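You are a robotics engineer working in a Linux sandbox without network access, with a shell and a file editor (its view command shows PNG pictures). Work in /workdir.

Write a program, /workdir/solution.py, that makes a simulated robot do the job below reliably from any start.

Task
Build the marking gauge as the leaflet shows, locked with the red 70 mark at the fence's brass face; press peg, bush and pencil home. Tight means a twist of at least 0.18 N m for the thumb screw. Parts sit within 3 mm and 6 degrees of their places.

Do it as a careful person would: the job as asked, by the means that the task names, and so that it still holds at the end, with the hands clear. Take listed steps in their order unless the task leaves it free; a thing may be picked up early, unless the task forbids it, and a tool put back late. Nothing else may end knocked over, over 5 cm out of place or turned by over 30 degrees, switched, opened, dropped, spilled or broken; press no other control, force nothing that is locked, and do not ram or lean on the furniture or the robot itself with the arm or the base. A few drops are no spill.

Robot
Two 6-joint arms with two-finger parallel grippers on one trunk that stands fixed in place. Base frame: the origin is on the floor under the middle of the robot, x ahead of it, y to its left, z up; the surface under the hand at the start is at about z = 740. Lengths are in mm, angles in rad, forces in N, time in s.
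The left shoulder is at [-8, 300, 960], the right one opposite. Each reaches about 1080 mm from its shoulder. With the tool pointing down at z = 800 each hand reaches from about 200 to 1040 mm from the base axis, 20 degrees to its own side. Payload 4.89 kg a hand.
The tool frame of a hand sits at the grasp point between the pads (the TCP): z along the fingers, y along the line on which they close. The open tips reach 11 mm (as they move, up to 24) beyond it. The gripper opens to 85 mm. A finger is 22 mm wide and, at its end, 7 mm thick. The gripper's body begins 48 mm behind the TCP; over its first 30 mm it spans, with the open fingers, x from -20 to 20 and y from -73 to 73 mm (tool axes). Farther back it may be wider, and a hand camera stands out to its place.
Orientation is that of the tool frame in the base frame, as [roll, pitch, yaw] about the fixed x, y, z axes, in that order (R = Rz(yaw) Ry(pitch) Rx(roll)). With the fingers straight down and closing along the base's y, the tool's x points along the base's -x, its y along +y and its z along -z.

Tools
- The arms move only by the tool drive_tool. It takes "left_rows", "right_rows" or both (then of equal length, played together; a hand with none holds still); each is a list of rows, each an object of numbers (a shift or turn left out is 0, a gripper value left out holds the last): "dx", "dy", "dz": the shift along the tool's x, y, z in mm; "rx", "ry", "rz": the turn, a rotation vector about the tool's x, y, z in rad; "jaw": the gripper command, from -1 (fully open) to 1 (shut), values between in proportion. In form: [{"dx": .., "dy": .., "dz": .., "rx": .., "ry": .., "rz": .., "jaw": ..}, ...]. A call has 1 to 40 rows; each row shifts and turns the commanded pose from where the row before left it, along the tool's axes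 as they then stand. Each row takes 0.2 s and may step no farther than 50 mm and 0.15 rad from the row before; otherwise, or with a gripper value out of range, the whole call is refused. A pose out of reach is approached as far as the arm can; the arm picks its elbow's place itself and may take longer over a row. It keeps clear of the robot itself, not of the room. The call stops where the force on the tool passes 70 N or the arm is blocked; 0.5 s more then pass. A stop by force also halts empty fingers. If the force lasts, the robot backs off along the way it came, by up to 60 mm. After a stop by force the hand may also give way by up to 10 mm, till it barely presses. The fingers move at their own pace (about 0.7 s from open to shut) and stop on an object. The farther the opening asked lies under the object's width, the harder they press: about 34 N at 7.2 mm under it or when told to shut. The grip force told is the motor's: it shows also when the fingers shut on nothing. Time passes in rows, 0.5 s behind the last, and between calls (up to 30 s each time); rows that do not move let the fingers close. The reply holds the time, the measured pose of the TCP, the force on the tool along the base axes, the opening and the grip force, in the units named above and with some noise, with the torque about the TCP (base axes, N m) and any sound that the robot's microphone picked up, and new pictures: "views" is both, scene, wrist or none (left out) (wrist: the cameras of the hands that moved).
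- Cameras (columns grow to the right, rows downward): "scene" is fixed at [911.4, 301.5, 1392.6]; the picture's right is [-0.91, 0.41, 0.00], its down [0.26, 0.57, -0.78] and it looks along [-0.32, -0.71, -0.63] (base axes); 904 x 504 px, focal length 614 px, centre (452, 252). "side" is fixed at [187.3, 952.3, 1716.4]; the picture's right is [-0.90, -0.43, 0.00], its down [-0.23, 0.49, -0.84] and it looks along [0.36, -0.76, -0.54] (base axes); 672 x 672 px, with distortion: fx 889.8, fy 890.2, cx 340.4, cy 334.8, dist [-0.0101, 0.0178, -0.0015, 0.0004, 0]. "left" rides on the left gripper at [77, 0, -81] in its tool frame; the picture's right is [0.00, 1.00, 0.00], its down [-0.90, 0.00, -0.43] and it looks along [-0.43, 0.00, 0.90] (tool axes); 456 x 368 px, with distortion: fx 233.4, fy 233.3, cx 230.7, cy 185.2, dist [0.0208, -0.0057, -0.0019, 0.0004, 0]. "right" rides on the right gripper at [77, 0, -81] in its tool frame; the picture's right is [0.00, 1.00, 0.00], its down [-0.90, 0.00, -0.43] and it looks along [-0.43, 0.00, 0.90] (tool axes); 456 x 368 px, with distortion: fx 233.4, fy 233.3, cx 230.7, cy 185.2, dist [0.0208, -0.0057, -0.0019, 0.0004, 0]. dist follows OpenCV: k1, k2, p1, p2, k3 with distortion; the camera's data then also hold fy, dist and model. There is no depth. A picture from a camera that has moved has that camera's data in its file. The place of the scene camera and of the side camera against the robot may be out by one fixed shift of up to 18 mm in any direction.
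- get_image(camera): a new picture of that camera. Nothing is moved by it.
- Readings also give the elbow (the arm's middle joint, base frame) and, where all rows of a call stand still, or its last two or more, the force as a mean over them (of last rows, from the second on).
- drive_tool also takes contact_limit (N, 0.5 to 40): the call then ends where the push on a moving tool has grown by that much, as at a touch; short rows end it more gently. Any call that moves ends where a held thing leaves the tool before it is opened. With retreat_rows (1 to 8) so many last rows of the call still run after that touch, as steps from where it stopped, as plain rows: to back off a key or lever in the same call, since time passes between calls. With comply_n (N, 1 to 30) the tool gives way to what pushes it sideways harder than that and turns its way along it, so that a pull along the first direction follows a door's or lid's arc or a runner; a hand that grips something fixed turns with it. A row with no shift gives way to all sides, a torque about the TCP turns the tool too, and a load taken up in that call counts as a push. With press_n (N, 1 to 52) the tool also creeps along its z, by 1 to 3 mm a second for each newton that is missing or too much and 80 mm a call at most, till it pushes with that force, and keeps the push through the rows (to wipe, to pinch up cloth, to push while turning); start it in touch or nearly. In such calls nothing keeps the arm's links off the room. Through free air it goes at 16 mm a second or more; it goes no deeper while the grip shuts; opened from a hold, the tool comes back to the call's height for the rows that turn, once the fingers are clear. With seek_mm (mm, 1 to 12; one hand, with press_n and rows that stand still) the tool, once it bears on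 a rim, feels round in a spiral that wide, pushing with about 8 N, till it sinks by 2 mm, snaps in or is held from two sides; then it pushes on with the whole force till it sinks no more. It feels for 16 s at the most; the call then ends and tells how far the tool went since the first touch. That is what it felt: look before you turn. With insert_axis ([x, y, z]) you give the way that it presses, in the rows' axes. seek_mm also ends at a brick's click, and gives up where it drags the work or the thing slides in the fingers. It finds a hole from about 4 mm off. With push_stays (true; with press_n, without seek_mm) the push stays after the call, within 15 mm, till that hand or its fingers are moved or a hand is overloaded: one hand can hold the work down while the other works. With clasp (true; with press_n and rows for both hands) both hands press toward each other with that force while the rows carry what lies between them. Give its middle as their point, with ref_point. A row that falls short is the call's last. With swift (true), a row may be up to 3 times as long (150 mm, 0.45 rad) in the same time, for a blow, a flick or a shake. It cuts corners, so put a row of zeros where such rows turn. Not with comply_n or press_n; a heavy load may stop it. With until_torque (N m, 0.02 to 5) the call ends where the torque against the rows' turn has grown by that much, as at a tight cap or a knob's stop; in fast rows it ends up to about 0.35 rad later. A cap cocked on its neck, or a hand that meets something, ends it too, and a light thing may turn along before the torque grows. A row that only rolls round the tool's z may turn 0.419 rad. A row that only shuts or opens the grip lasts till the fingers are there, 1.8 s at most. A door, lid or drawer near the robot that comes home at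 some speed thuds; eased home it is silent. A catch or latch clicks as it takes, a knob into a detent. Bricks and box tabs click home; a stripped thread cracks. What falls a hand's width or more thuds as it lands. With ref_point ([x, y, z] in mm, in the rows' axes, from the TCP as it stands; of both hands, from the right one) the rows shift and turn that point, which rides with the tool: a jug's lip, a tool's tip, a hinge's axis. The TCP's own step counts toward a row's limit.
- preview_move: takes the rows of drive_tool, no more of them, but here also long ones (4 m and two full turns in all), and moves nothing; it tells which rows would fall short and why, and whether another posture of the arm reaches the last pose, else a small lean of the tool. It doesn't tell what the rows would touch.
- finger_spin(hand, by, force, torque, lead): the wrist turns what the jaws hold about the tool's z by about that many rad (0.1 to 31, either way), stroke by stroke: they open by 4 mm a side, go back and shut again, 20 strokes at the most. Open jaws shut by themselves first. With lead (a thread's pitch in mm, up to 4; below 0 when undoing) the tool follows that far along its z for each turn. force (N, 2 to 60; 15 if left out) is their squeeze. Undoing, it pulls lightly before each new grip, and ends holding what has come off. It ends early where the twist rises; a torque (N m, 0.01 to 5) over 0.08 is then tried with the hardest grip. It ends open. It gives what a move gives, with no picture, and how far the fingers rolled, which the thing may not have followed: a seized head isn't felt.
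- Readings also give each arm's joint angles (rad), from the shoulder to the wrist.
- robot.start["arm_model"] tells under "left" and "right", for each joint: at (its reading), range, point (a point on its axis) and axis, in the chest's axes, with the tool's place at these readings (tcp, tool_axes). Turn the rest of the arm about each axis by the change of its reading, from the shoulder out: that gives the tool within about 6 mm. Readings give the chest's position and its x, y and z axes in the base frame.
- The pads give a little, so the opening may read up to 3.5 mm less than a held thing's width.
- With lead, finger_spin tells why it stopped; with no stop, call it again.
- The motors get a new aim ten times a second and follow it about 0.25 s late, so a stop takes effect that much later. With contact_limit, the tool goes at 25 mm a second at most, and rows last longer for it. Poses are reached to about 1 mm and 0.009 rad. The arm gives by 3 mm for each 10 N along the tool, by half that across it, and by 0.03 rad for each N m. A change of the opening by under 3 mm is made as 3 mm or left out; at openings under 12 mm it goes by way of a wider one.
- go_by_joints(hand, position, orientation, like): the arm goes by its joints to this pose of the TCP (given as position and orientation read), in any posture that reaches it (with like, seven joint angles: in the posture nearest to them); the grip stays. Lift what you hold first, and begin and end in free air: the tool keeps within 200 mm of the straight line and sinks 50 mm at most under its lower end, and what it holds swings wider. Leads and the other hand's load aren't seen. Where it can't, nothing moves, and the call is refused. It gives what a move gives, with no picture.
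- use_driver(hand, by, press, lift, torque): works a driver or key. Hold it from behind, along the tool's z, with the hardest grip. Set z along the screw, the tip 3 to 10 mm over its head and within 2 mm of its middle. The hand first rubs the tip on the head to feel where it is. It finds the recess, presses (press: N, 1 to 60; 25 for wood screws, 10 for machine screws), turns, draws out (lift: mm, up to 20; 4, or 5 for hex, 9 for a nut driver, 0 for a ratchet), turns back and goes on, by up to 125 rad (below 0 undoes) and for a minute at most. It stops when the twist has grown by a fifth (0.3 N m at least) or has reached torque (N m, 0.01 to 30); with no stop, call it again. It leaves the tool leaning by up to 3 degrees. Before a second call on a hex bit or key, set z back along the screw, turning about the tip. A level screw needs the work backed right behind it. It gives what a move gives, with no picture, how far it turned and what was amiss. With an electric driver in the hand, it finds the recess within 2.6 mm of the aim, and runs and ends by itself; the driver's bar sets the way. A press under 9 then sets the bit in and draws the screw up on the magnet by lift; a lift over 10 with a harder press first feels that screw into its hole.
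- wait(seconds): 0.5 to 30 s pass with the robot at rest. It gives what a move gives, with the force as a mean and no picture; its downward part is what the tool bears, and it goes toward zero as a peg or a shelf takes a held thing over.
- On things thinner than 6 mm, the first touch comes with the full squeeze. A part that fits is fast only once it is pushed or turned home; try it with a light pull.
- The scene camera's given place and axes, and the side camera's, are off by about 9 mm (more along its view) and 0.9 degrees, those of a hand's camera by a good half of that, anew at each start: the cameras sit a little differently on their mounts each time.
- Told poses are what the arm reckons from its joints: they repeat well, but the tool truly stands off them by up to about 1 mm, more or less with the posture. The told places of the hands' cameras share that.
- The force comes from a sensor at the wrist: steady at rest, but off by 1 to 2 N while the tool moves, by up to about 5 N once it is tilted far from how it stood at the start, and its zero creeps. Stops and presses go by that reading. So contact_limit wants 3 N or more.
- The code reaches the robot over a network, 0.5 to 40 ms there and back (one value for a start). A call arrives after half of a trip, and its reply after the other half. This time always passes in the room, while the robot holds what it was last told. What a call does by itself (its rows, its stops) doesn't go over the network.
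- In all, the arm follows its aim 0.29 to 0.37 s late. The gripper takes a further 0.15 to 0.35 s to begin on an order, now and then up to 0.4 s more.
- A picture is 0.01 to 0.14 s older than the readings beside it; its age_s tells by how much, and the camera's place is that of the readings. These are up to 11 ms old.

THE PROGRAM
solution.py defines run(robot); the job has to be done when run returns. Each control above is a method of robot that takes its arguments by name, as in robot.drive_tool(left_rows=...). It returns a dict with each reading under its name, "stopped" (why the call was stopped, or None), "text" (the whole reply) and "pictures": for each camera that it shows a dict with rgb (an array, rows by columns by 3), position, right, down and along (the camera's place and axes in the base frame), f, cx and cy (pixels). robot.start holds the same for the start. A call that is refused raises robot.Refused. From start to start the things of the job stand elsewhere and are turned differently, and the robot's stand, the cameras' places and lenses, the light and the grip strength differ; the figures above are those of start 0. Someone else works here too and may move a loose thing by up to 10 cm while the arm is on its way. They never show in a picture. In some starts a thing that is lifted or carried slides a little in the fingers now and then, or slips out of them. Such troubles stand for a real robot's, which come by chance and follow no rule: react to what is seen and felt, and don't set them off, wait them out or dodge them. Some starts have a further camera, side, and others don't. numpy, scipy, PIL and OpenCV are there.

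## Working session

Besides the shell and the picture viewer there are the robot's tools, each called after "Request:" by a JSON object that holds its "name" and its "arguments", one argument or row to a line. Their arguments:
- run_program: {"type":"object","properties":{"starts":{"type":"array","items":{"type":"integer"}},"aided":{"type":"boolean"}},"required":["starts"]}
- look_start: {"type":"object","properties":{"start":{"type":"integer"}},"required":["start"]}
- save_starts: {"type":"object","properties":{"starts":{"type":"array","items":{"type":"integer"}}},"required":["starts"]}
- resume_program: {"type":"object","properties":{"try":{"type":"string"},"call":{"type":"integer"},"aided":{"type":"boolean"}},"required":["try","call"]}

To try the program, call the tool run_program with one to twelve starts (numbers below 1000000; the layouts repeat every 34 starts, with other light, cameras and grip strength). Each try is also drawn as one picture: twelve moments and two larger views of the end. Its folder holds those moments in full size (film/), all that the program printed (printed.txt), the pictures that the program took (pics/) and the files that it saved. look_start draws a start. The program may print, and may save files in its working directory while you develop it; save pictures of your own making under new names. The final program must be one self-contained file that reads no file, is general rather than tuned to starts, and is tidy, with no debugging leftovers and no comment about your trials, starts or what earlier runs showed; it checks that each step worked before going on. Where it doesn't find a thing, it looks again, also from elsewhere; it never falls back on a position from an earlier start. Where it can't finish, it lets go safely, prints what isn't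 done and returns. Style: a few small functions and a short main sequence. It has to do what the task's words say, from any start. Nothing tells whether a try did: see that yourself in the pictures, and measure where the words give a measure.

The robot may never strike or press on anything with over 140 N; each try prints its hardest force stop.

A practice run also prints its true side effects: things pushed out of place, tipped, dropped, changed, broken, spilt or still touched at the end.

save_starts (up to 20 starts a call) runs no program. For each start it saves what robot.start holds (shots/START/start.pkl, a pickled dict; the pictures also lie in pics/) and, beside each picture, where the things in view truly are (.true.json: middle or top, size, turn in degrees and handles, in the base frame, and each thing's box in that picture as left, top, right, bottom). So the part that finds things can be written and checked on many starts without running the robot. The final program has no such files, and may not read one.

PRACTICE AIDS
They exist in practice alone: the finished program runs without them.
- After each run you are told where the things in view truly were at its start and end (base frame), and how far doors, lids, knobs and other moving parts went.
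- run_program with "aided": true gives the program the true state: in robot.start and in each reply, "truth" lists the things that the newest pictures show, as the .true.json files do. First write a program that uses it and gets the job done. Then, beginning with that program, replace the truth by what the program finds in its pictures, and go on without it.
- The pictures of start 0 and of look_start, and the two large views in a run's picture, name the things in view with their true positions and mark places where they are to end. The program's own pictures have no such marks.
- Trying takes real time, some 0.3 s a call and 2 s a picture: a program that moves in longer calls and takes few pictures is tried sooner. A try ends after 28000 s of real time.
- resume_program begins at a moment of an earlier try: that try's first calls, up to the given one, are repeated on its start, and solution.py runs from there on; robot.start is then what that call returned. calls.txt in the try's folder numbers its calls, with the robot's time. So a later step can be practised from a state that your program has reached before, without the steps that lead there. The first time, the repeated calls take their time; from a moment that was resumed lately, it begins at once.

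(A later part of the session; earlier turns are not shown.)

View /tmp/a.png

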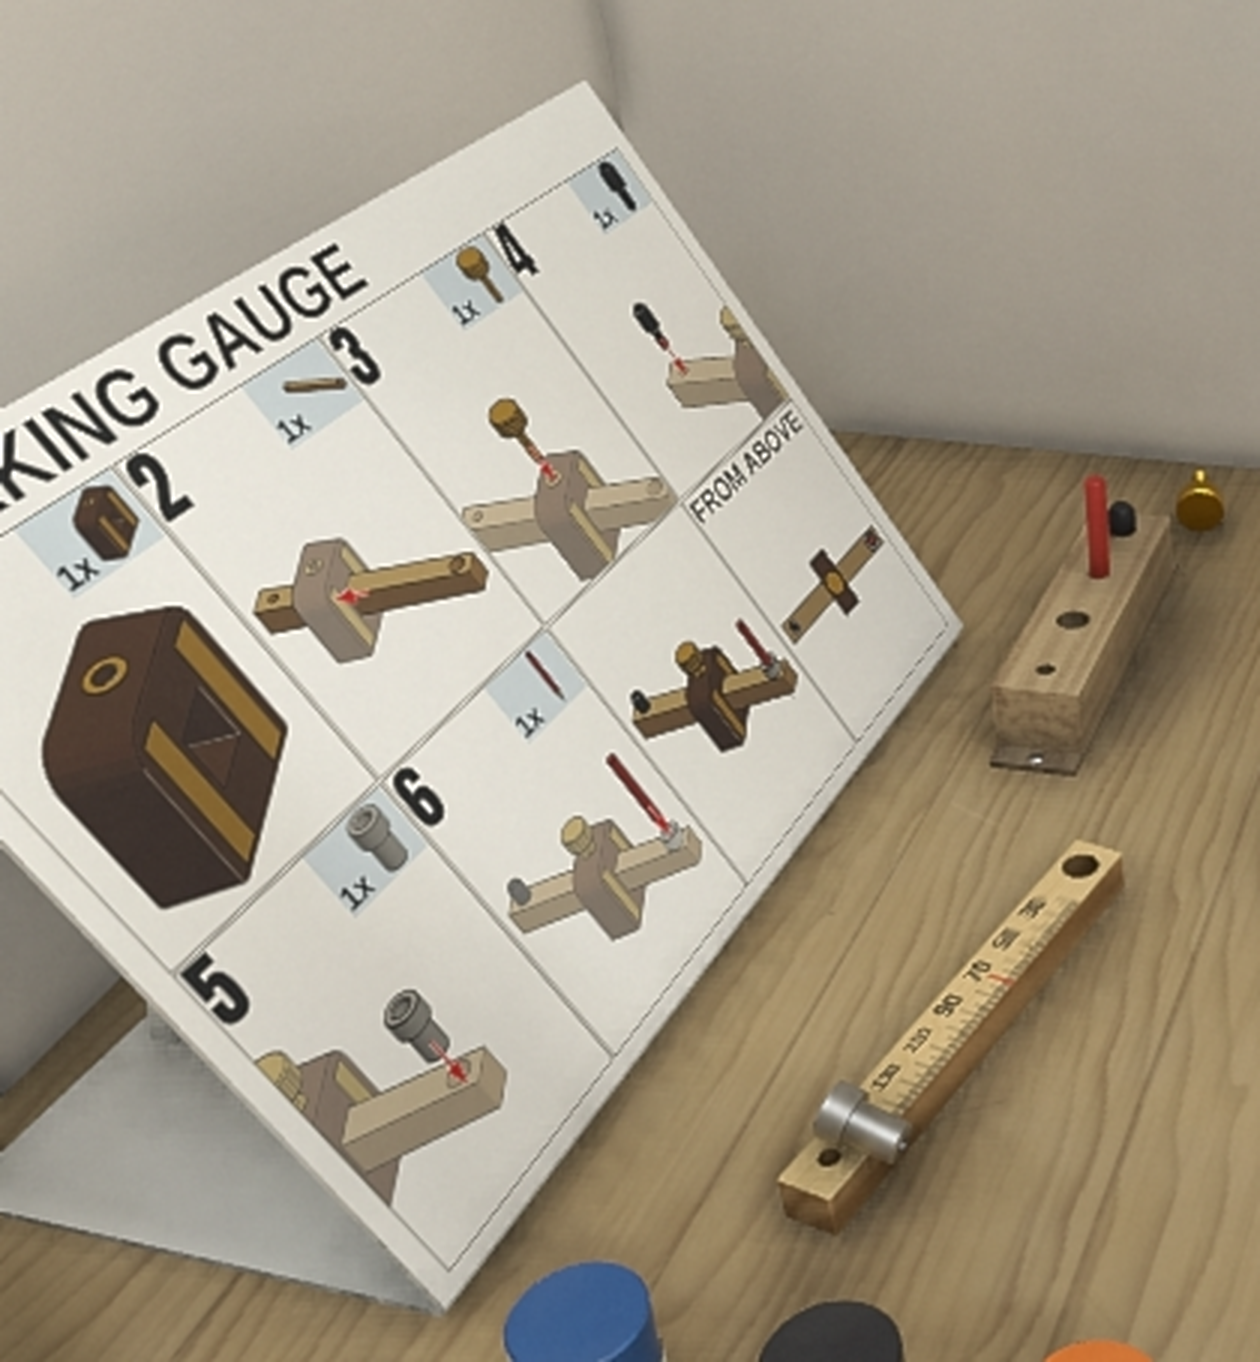

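View /tmp/m1.png

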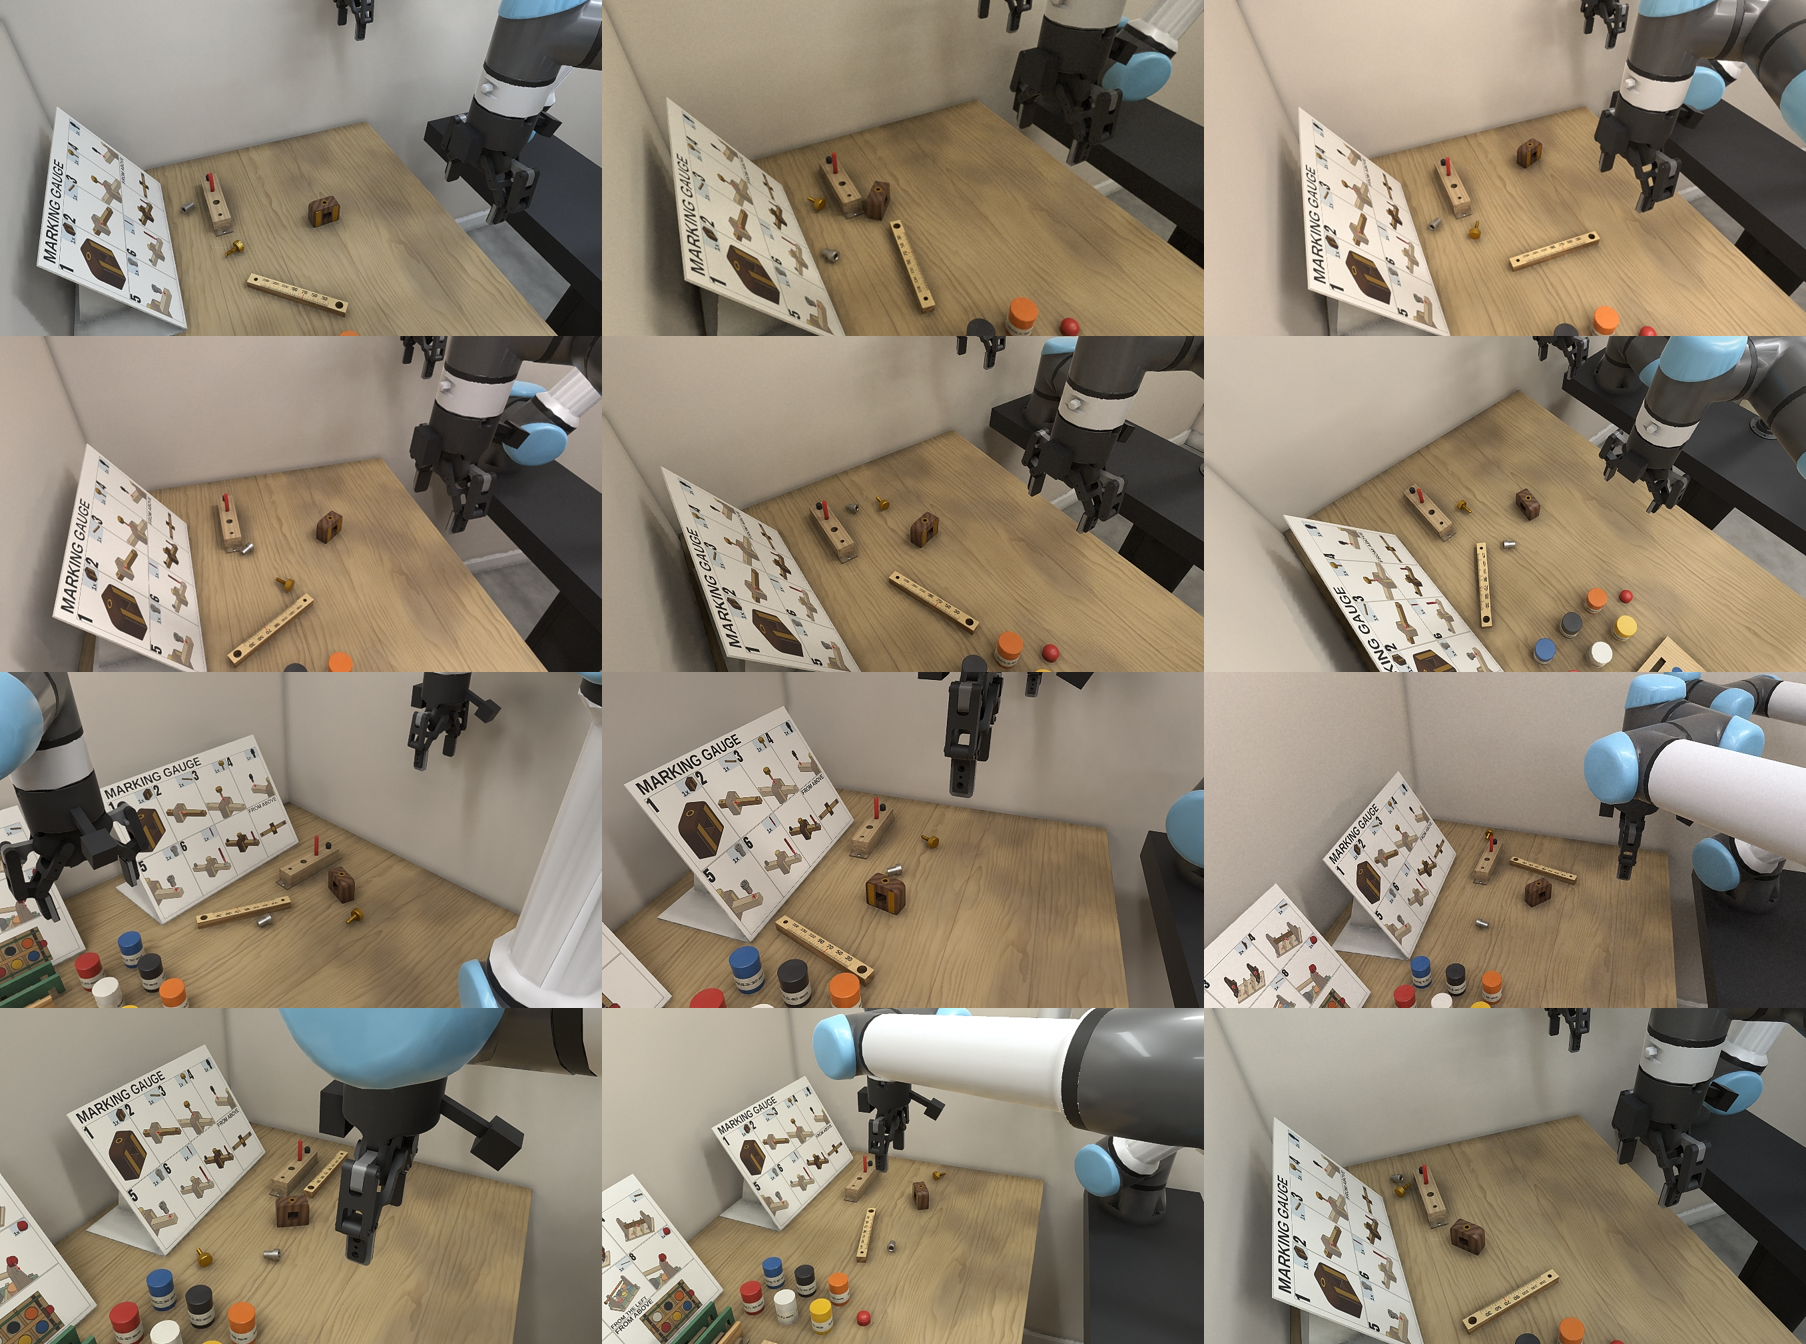

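View /tmp/m2.png

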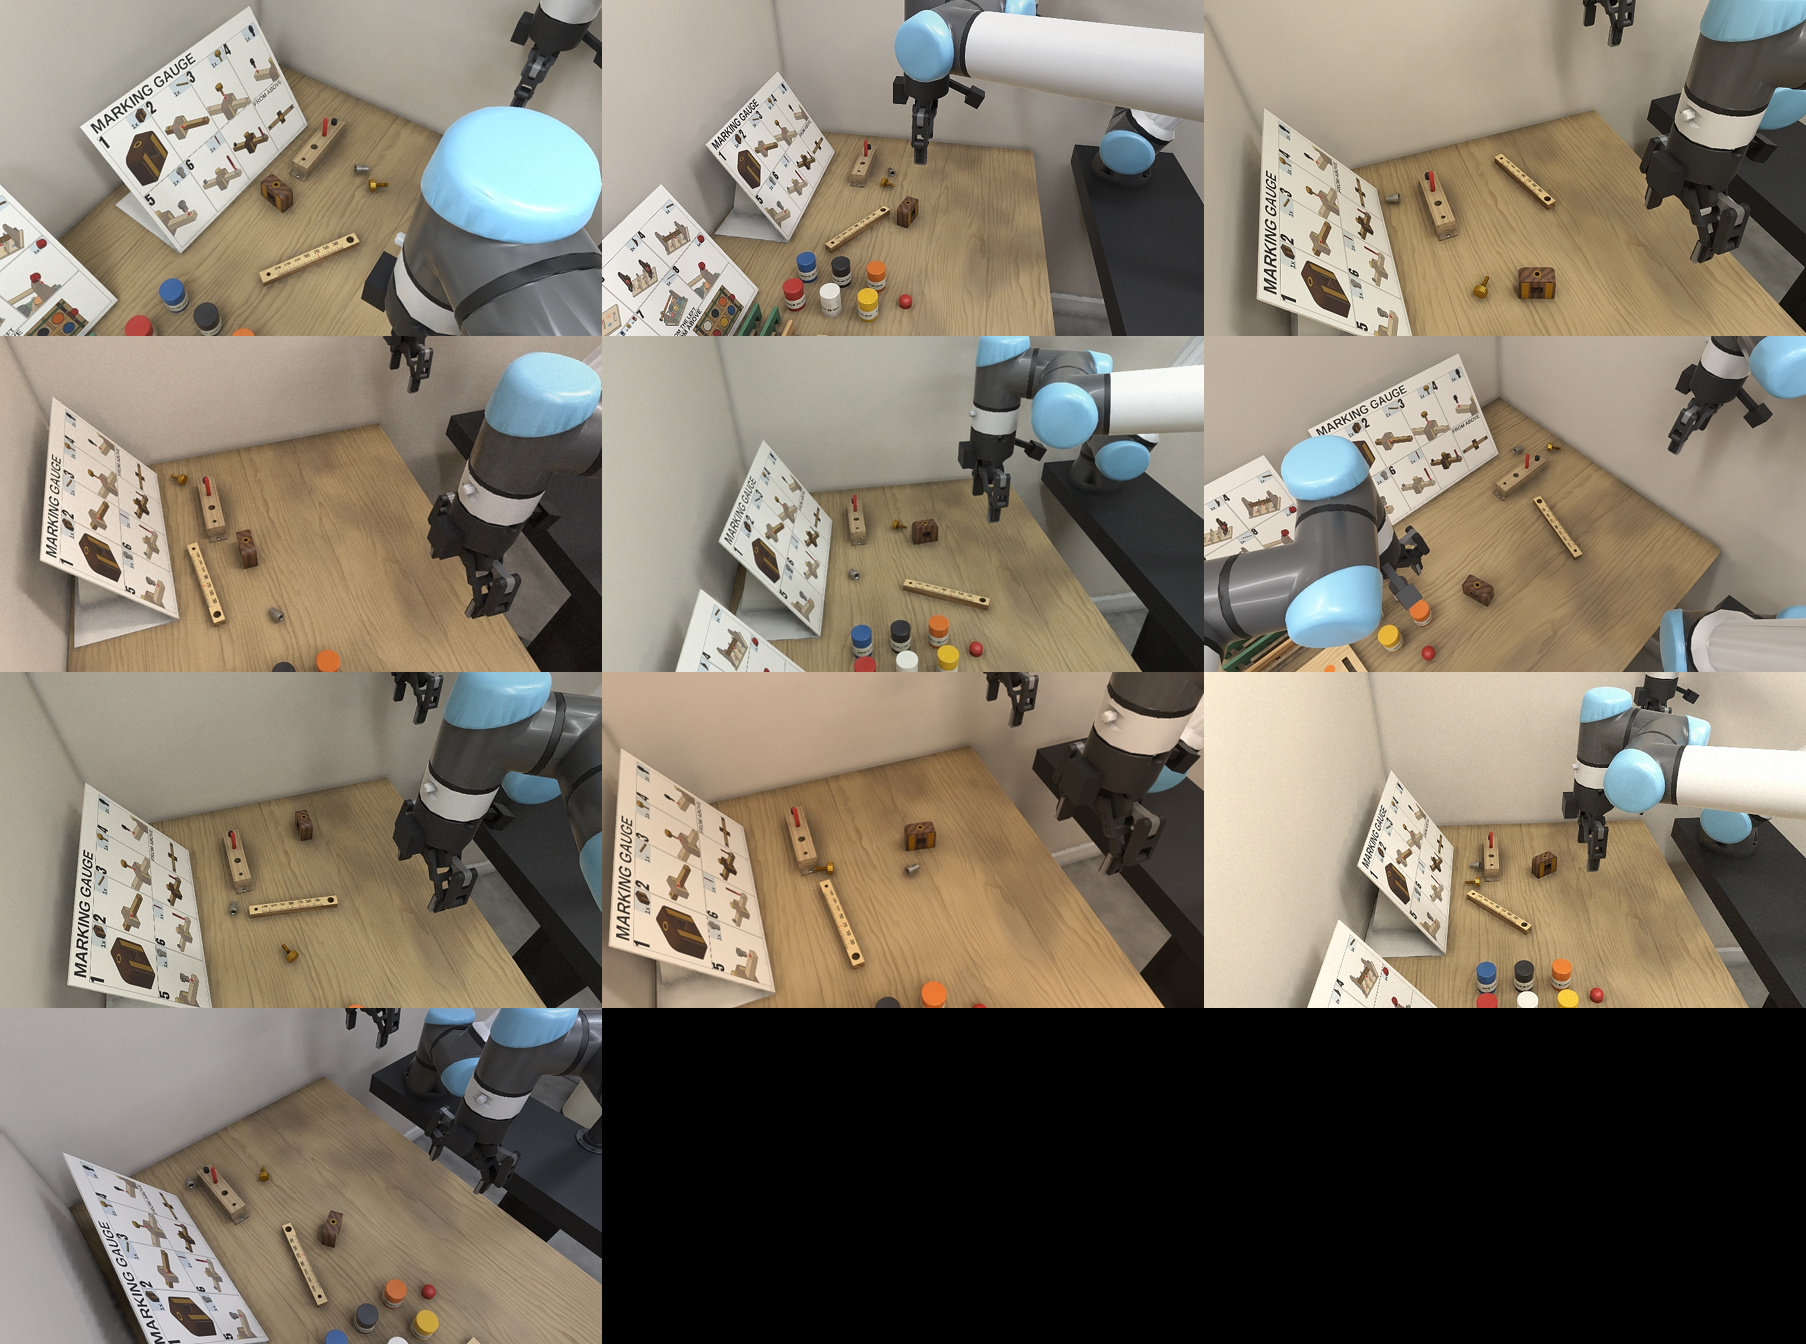

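```bash
mkdir -p /workdir/dev; cd /workdir; cat > dev/lib0.py <<'E'
import numpy as np, time
from scipy.spatial.transform import Rotation as Rot
def pose(r,h):
    return np.array(r[h+'_position'],float), Rot.from_euler('xyz',r[h+'_orientation']).as_matrix()
def down(yaw=0,tilt=0):
    # yaw in deg about z from the home pose; tilt>0: fingers point away from the camera side
    return Rot.from_euler('z',yaw,degrees=True).as_matrix()@Rot.from_euler('y',-tilt,degrees=True).as_matrix()@np.diag([-1.,1,-1])
def rows_to(p0,R0,p1,R1,step=45,turn=.14,jaw=None):
    rv=Rot.from_matrix(R0.T@R1).as_rotvec(); d=np.asarray(p1,float)-p0
    n=max(1,int(np.ceil(max(np.linalg.norm(d)/step,np.linalg.norm(rv)/turn))))
    rows=[]
    for i in range(n):
        R=R0@Rot.from_rotvec(rv*i/n).as_matrix(); s=R.T@d/n
        row=dict(zip(['dx','dy','dz','rx','ry','rz'],map(float,[*s,*(rv/n)])))
        if jaw is not None: row['jaw']=jaw
        rows.append(row)
    return rows
class B:
    def __init__(s,robot): s.r=robot; s.last=robot.start
    def pose(s,h): return pose(s.last,h)
    def go(s,h,p,R=None,step=45,turn=.14,jaw=None,**k):
        p0,R0=s.pose(h)
        if R is None: R=R0
        rows=rows_to(p0,R0,p,R,step,turn,jaw)
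        while rows:
            s.last=s.r.drive_tool(**{h+'_rows':rows[:40]},**k); rows=rows[40:]
            if s.last['stopped']: break
        p1,R1=s.pose(h)
        print('go',h,np.round(p,1),'err',np.round(p1-p,1),np.round(Rot.from_matrix(R1@R.T).as_rotvec(),3),'t',s.last['clock'],'F',s.last[h+'_force'],s.last['stopped'] or '')
        return s.last
    def jaw(s,h,j):
        s.last=s.r.drive_tool(**{h+'_rows':[{'jaw':j}]})
        print('jaw',h,round(j,3),s.last[h+'_finger_gap'],s.last[h+'_finger_force'],s.last[h+'_position'],s.last[h+'_force'],s.last['clock'])
    def pic(s,c):
        r=s.r.get_image(camera=c); return r
E
cat dev/lib0.py > solution.py; cat >> solution.py <<'E'
def run(robot):
    b=B(robot); t=time.time()
    b.go('left',[450,250,1050],down())
    print(b.last['text'])
    b.go('right',[500,-300,1000],down()); r=b.pic('right'); print(r['text'], list(r))
    b.go('right',[700,-300,1000],down()); b.pic('right')
    # leaflet
    b.go('right',[800,-220,900],down(0,25)); b.pic('right')
    b.go('right',[800,-380,900],down(0,25)); b.pic('right')
    # holder
    b.go('right',[760,-390,870],down()); b.pic('right')
    b.go('right',[760,-390,870],down(-60)); b.pic('right')
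    # beam
    b.go('right',[590,-275,830],down()); b.pic('right')
    b.go('right',[600,-325,790],down()); b.pic('right')
    b.go('right',[600,-225,790],down()); b.pic('right')
    b.go('right',[700,-225,850],down())
    b.go('right',[815,-221,800],down()); b.pic('right')
    b.go('right',[800,-123,800],down()); b.pic('right')
    b.go('right',[700,-225,900],down())
    for j in [0,0.5,0.8,1,-1]:
        b.jaw('right',j); b.pic('right')
    b.pic('scene')
    print(robot.preview_move(right_rows=[{'dx':-400}])['text'])
    print('real',time.time()-t)
E
```

```text
(no output)
```

Request:
{"name": "run_program", "arguments": {
  "starts": [0]
}}

```text
start 0: the program ran to its end; ended at 30 s after 37 calls; force stops 0; side effects: none; picture: runs/003_start0/film.png
truly, at the start (base frame, mm): gauge fence middle [850.0, -492.0, 768.0], turned 175.0 degrees; gauge beam middle [585.0, -275.0, 749.0], turned -84.0 degrees; thumb screw middle [823.0, -221.0, 753.0], turned 140.0 degrees; stop peg middle [785.0, -453.0, 775.0], turned -90.0 degrees; pencil bush middle [805.0, -123.0, 750.0], turned 68.0 degrees; pencil stub middle [784.0, -411.0, 786.0], turned -90.0 degrees; orange nail tin middle [650.0, 52.0, 769.0], turned -113.0 degrees; handle knob middle [580.0, 90.0, 751.0], turned -90.0 degrees; yellow nail tin middle [650.0, 130.0, 769.0], turned -130.0 degrees; black nail tin middle [728.0, 52.0, 769.0], turned -79.0 degrees; white nail tin middle [728.0, 130.0, 769.0], turned -96.0 degrees; blue nail tin middle [806.0, 52.0, 769.0], turned -45.0 degrees; red nail tin middle [806.0, 130.0, 769.0], turned -62.0 degrees
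truly, at the end (base frame, mm): gauge fence middle [850.0, -492.0, 768.0], turned 175.0 degrees; gauge beam middle [585.0, -275.0, 749.0], turned -84.0 degrees; thumb screw middle [823.0, -221.0, 753.0], turned 140.0 degrees; stop peg middle [785.0, -453.0, 775.0], turned -90.0 degrees; pencil bush middle [805.0, -123.0, 750.0], turned 68.0 degrees; pencil stub middle [784.0, -411.0, 786.0], turned -90.0 degrees; marking gauge leaflet middle [987.0, -263.0, 873.0], turned -92.0 degrees; black nail tin middle [728.0, 52.0, 769.0], turned -79.0 degrees; orange nail tin middle [650.0, 52.0, 769.0], turned -113.0 degrees; blue nail tin middle [806.0, 52.0, 769.0], turned -45.0 degrees; handle knob middle [580.0, 90.0, 751.0], turned -90.0 degrees; yellow nail tin middle [650.0, 130.0, 769.0], turned -130.0 degrees; tote floor middle [660.0, 320.0, 747.0], turned -90.0 degrees; white nail tin middle [728.0, 130.0, 769.0], turned -96.0 degrees; red nail tin middle [806.0, 130.0, 769.0], turned -62.0 degrees; long divider middle [785.0, 290.0, 764.0], turned -90.0 degrees
.4]
left_wrist_torque: [-0.1, -0.07, 0.01]
left_finger_gap: 85.1
left_finger_force: 0.1
left_joint angles: [0.089, -0.188, 0.0, 1.979, 1.794, 1.567, 0.089]
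left_elbow: [-20.0, 420.0, 1377.1]
right_position: [422.0, -369.7, 1048.7]
right_orientation: [-3.138, -0.002, 3.142]
right_force: [-0.2, 0.3, 0.2]
right_wrist_torque: [-0.03, -0.03, 0.01]
right_finger_gap: 85.1
right_finger_force: 0.0
right_joint angles: [-0.236, -0.349, 0.0, 2.096, 1.747, 1.574, -0.236]
right_elbow: [-80.0, -378.9, 1359.1]
left joints allow a turn about the tool's z of: [3.142, -2.967]
chest position: [-0.1, 0.0, 959.9]
chest axes: [[1.0, 0.0001, 0.0], [-0.0001, 1.0, -0.0001], [0.0, 0.0001, 1.0]]
go right [ 500 -300 1000] err [-0.5  0.3  0.3] [-0.004 -0.     0.   ] t 3.6 F [-0.5, -0.1, -0.2] 
taken ['stopped', 'text', 'taken', 'pictures']
go right [ 700 -300 1000] err [ 0.6 -0.3  0. ] [ 0.002  0.004 -0.001] t 5.4 F [-0.3, 0.4, 0.3] 
go right [ 800 -220  900] err [0.  0.3 0.5] [ 0.001 -0.002  0.001] t 6.9 F [0.7, 0.3, -0.4] 
go right [ 800 -380  900] err [-0.4  0.1 -0.3] [ 0.005 -0.004  0.003] t 8.4 F [0.3, 1.0, -0.7] 
go right [ 760 -390  870] err [0.1 0.  0.7] [-0.006 -0.005 -0.004] t 9.9 F [-0.1, 0.2, -0.2] 
go right [ 760 -390  870] err [ 0.2  0.4 -0.6] [-0.002  0.003  0.002] t 12.3 F [-0.3, 0.4, 0.3] 
go right [ 590 -275  830] err [0.8 0.3 0.7] [ 0.004 -0.002 -0.002] t 14.6 F [0.3, -0.5, -0.1] 
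go right [ 600 -325  790] err [-0.1 -0.8 -0.2] [ 0.002  0.005 -0.004] t 15.8 F [0.0, 0.5, 0.1] 
go right [ 600 -225  790] err [-0.7  0.3 -0.7] [-0.006 -0.002  0.006] t 17.2 F [-0.6, 0.0, 0.0] 
go right [ 700 -225  850] err [ 0.  -0.1  0. ] [ 0.     0.007 -0.004] t 18.5 F [-0.8, 0.4, 0.1] 
go right [ 815 -221  800] err [ 0.1 -0.4  1.4] [ 0.006 -0.005 -0.002] t 19.8 F [-0.4, 0.4, -0.6] 
go right [ 800 -123  800] err [-0.1  0.5 -0.7] [-0.006 -0.003  0.006] t 21.1 F [-0.3, 0.1, 0.3] 
go right [ 700 -225  900] err [-0.7 -0.1  0.1] [ 0.004 -0.002 -0.004] t 22.6 F [-0.4, 0.3, 0.1] 
jaw right 0 42.8 0.1 [699.5, -224.9, 900.4] [-0.3, 0.4, -0.1] 24.1
jaw right 0.5 20.7 0.1 [699.5, -224.8, 899.9] [0.0, 0.5, 0.2] 25.7
jaw right 0.8 7.6 0.1 [699.5, -224.8, 899.9] [-0.1, 0.3, 0.2] 27.0
jaw right 1 0.0 27.5 [699.5, -224.8, 899.9] [0.3, 0.4, 0.1] 28.3
jaw right -1 84.8 0.1 [699.5, -224.8, 899.9] [-0.1, 0.3, -0.1] 30.2
right hand would fall short: row 1 (row 1: joint 3 at its end (1 is at the shoulder); short by 154.0 mm and 0.0 rad; no clear posture reaches the last pose from here)
real 29.255403518676758
```

```bash
cd /workdir; ls runs/003_start0 runs/003_start0/pics; head -12 runs/003_start0/printed.txt; head -8 runs/003_start0/calls.txt; cat > dev/mont.py <<'E'
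import sys
from PIL import Image
out,scale,cols=sys.argv[1],float(sys.argv[2]),int(sys.argv[3])
ims=[Image.open(f).convert('RGB') for f in sys.argv[4:]]
ims=[i.resize((int(i.width*scale),int(i.height*scale)),Image.LANCZOS) for i in ims]
w=max(i.width for i in ims);h=max(i.height for i in ims)
W=Image.new('RGB',(w*cols,h*((len(ims)+cols-1)//cols)))
for j,im in enumerate(ims): W.paste(im,((j%cols)*w,(j//cols)*h))
W.save(out)
E
python3 dev/mont.py /tmp/a.png 1 4 $(ls runs/003_start0/pics/*right.png | tail -n +1 | head -16)
```

```text
runs/003_start0:
calls.txt
film
film.png
pics
printed.txt
solution.py

runs/003_start0/pics:
000_left.json
000_left.png
000_right.json
000_right.png
000_scene.json
000_scene.png
000_side.json
000_side.png
003_right.json
003_right.png
006_right.json
006_right.png
008_right.json
008_right.png
010_right.json
010_right.png
012_right.json
012_right.png
015_right.json
015_right.png
017_right.json
017_right.png
019_right.json
019_right.png
021_right.json
021_right.png
025_right.json
025_right.png
027_right.json
027_right.png
031_right.json
031_right.png
033_right.json
033_right.png
035_right.json
035_right.png
037_right.json
037_right.png
040_right.json
040_right.png
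041_scene.json
041_scene.png
go left [ 450  250 1050] err [-0.5 -0.1 -0.3] [-0.004 -0.002 -0.   ] t 2.1 F [-0.4, 0.7, 0.4] 
clock: 2.1
left_position: [449.5, 249.9, 1049.7]
left_orientation: [-3.138, 0.002, -3.142]
left_force: [-0.4, 0.7, 0.4]
left_wrist_torque: [-0.1, -0.07, 0.01]
left_finger_gap: 85.1
left_finger_force: 0.1
left_joint angles: [0.089, -0.188, 0.0, 1.979, 1.794, 1.567, 0.089]
left_elbow: [-20.0, 420.0, 1377.1]
right_position: [422.0, -369.7, 1048.7]
right_orientation: [-3.138, -0.002, 3.142]
1 2.1 s drive_tool
2 3.6 s drive_tool
3 3.6 s get_image
4 5.4 s drive_tool
5 5.4 s get_image
6 6.9 s drive_tool
7 6.9 s get_image
8 8.4 s drive_tool
```

View /tmp/a.png

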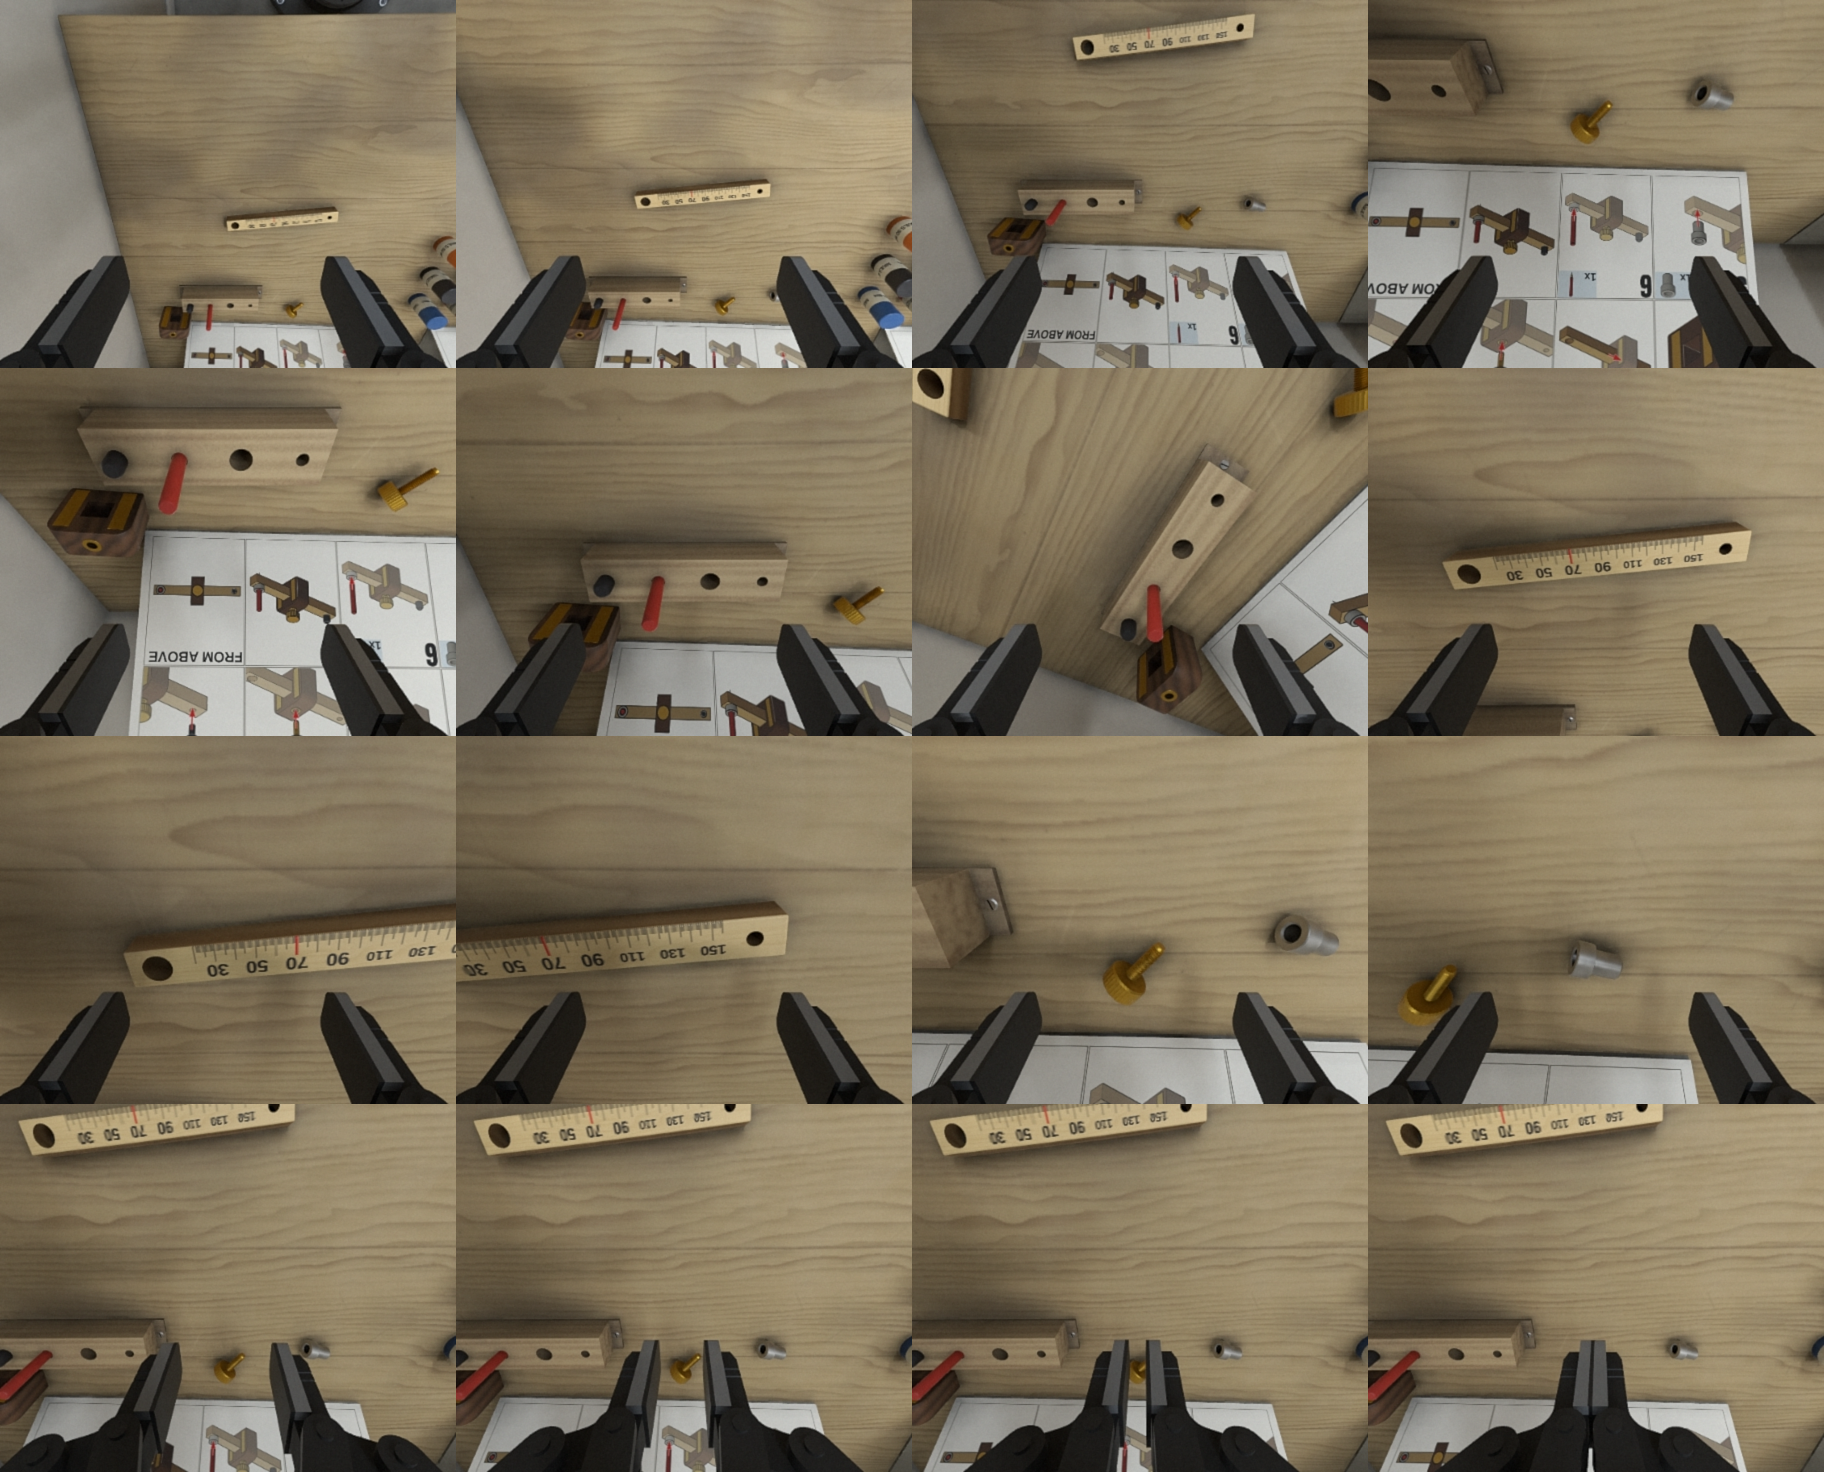

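```bash
cd /workdir; cat dev/lib0.py > solution.py; cat >> solution.py <<'E'
import pickle
def run(robot):
    b=B(robot); t=time.time(); log=[]
    def snap(h='right'):
        r=robot.get_image(camera=h); p=r['pictures'][h]
        log.append(dict(pic=p,pose=b.pose(h),gap=b.last[h+'_finger_gap'],q=b.last[h+'_joint angles']))
    b.go('left',[450,250,1050],down())
    for p,yaw,tilt in [((620,-330,1020),0,0),((680,-200,1020),0,-10),((560,-280,950),-90,0),((560,-280,950),0,0),((560,-280,950),90,0),((500,-280,860),90,0),((500,-280,860),0,0),((500,-280,860),-90,0),((500,-280,860),0,30),((500,-280,860),0,-35)]:
        b.go('right',p,down(yaw,tilt)); b.last=robot.drive_tool(right_rows=[{}]); snap()
    pickle.dump(log,open('log.pkl','wb'))
    b.go('right',[420,-280,800],down())
    def show(tag):
        r=b.last; print(tag,r['clock'],r['right_position'],r['right_orientation'],r['right_force'],r['right_wrist_torque'],r['stopped'])
    for i in range(3):
        b.last=robot.drive_tool(right_rows=[{}]); show('zero')
    for i in range(5):
        b.last=robot.drive_tool(right_rows=[{'dy':0.3}]); show('dy.3')
    for i in range(3):
        b.last=robot.drive_tool(right_rows=[{'ry':0.003}]); show('ry.003')
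    for i in range(3):
        b.last=robot.drive_tool(right_rows=[{'dx':20},{'dx':-20}]); show('to and fro')
    for j in [1,0.4,-1]:
        b.go('right',[420,-280,775],down()); b.jaw('right',j)
        b.last=robot.drive_tool(right_rows=[{'dz':1}]*35,contact_limit=4); show('touch')
        b.last=robot.drive_tool(right_rows=[{}]*3); show('zero')
        for i in range(4):
            b.last=robot.drive_tool(right_rows=[{'dz':-.5},{},{}]); show('up')
    b.go('right',[420,-280,875],down())
    print('real',time.time()-t)
E
```

```text
(no output)
```

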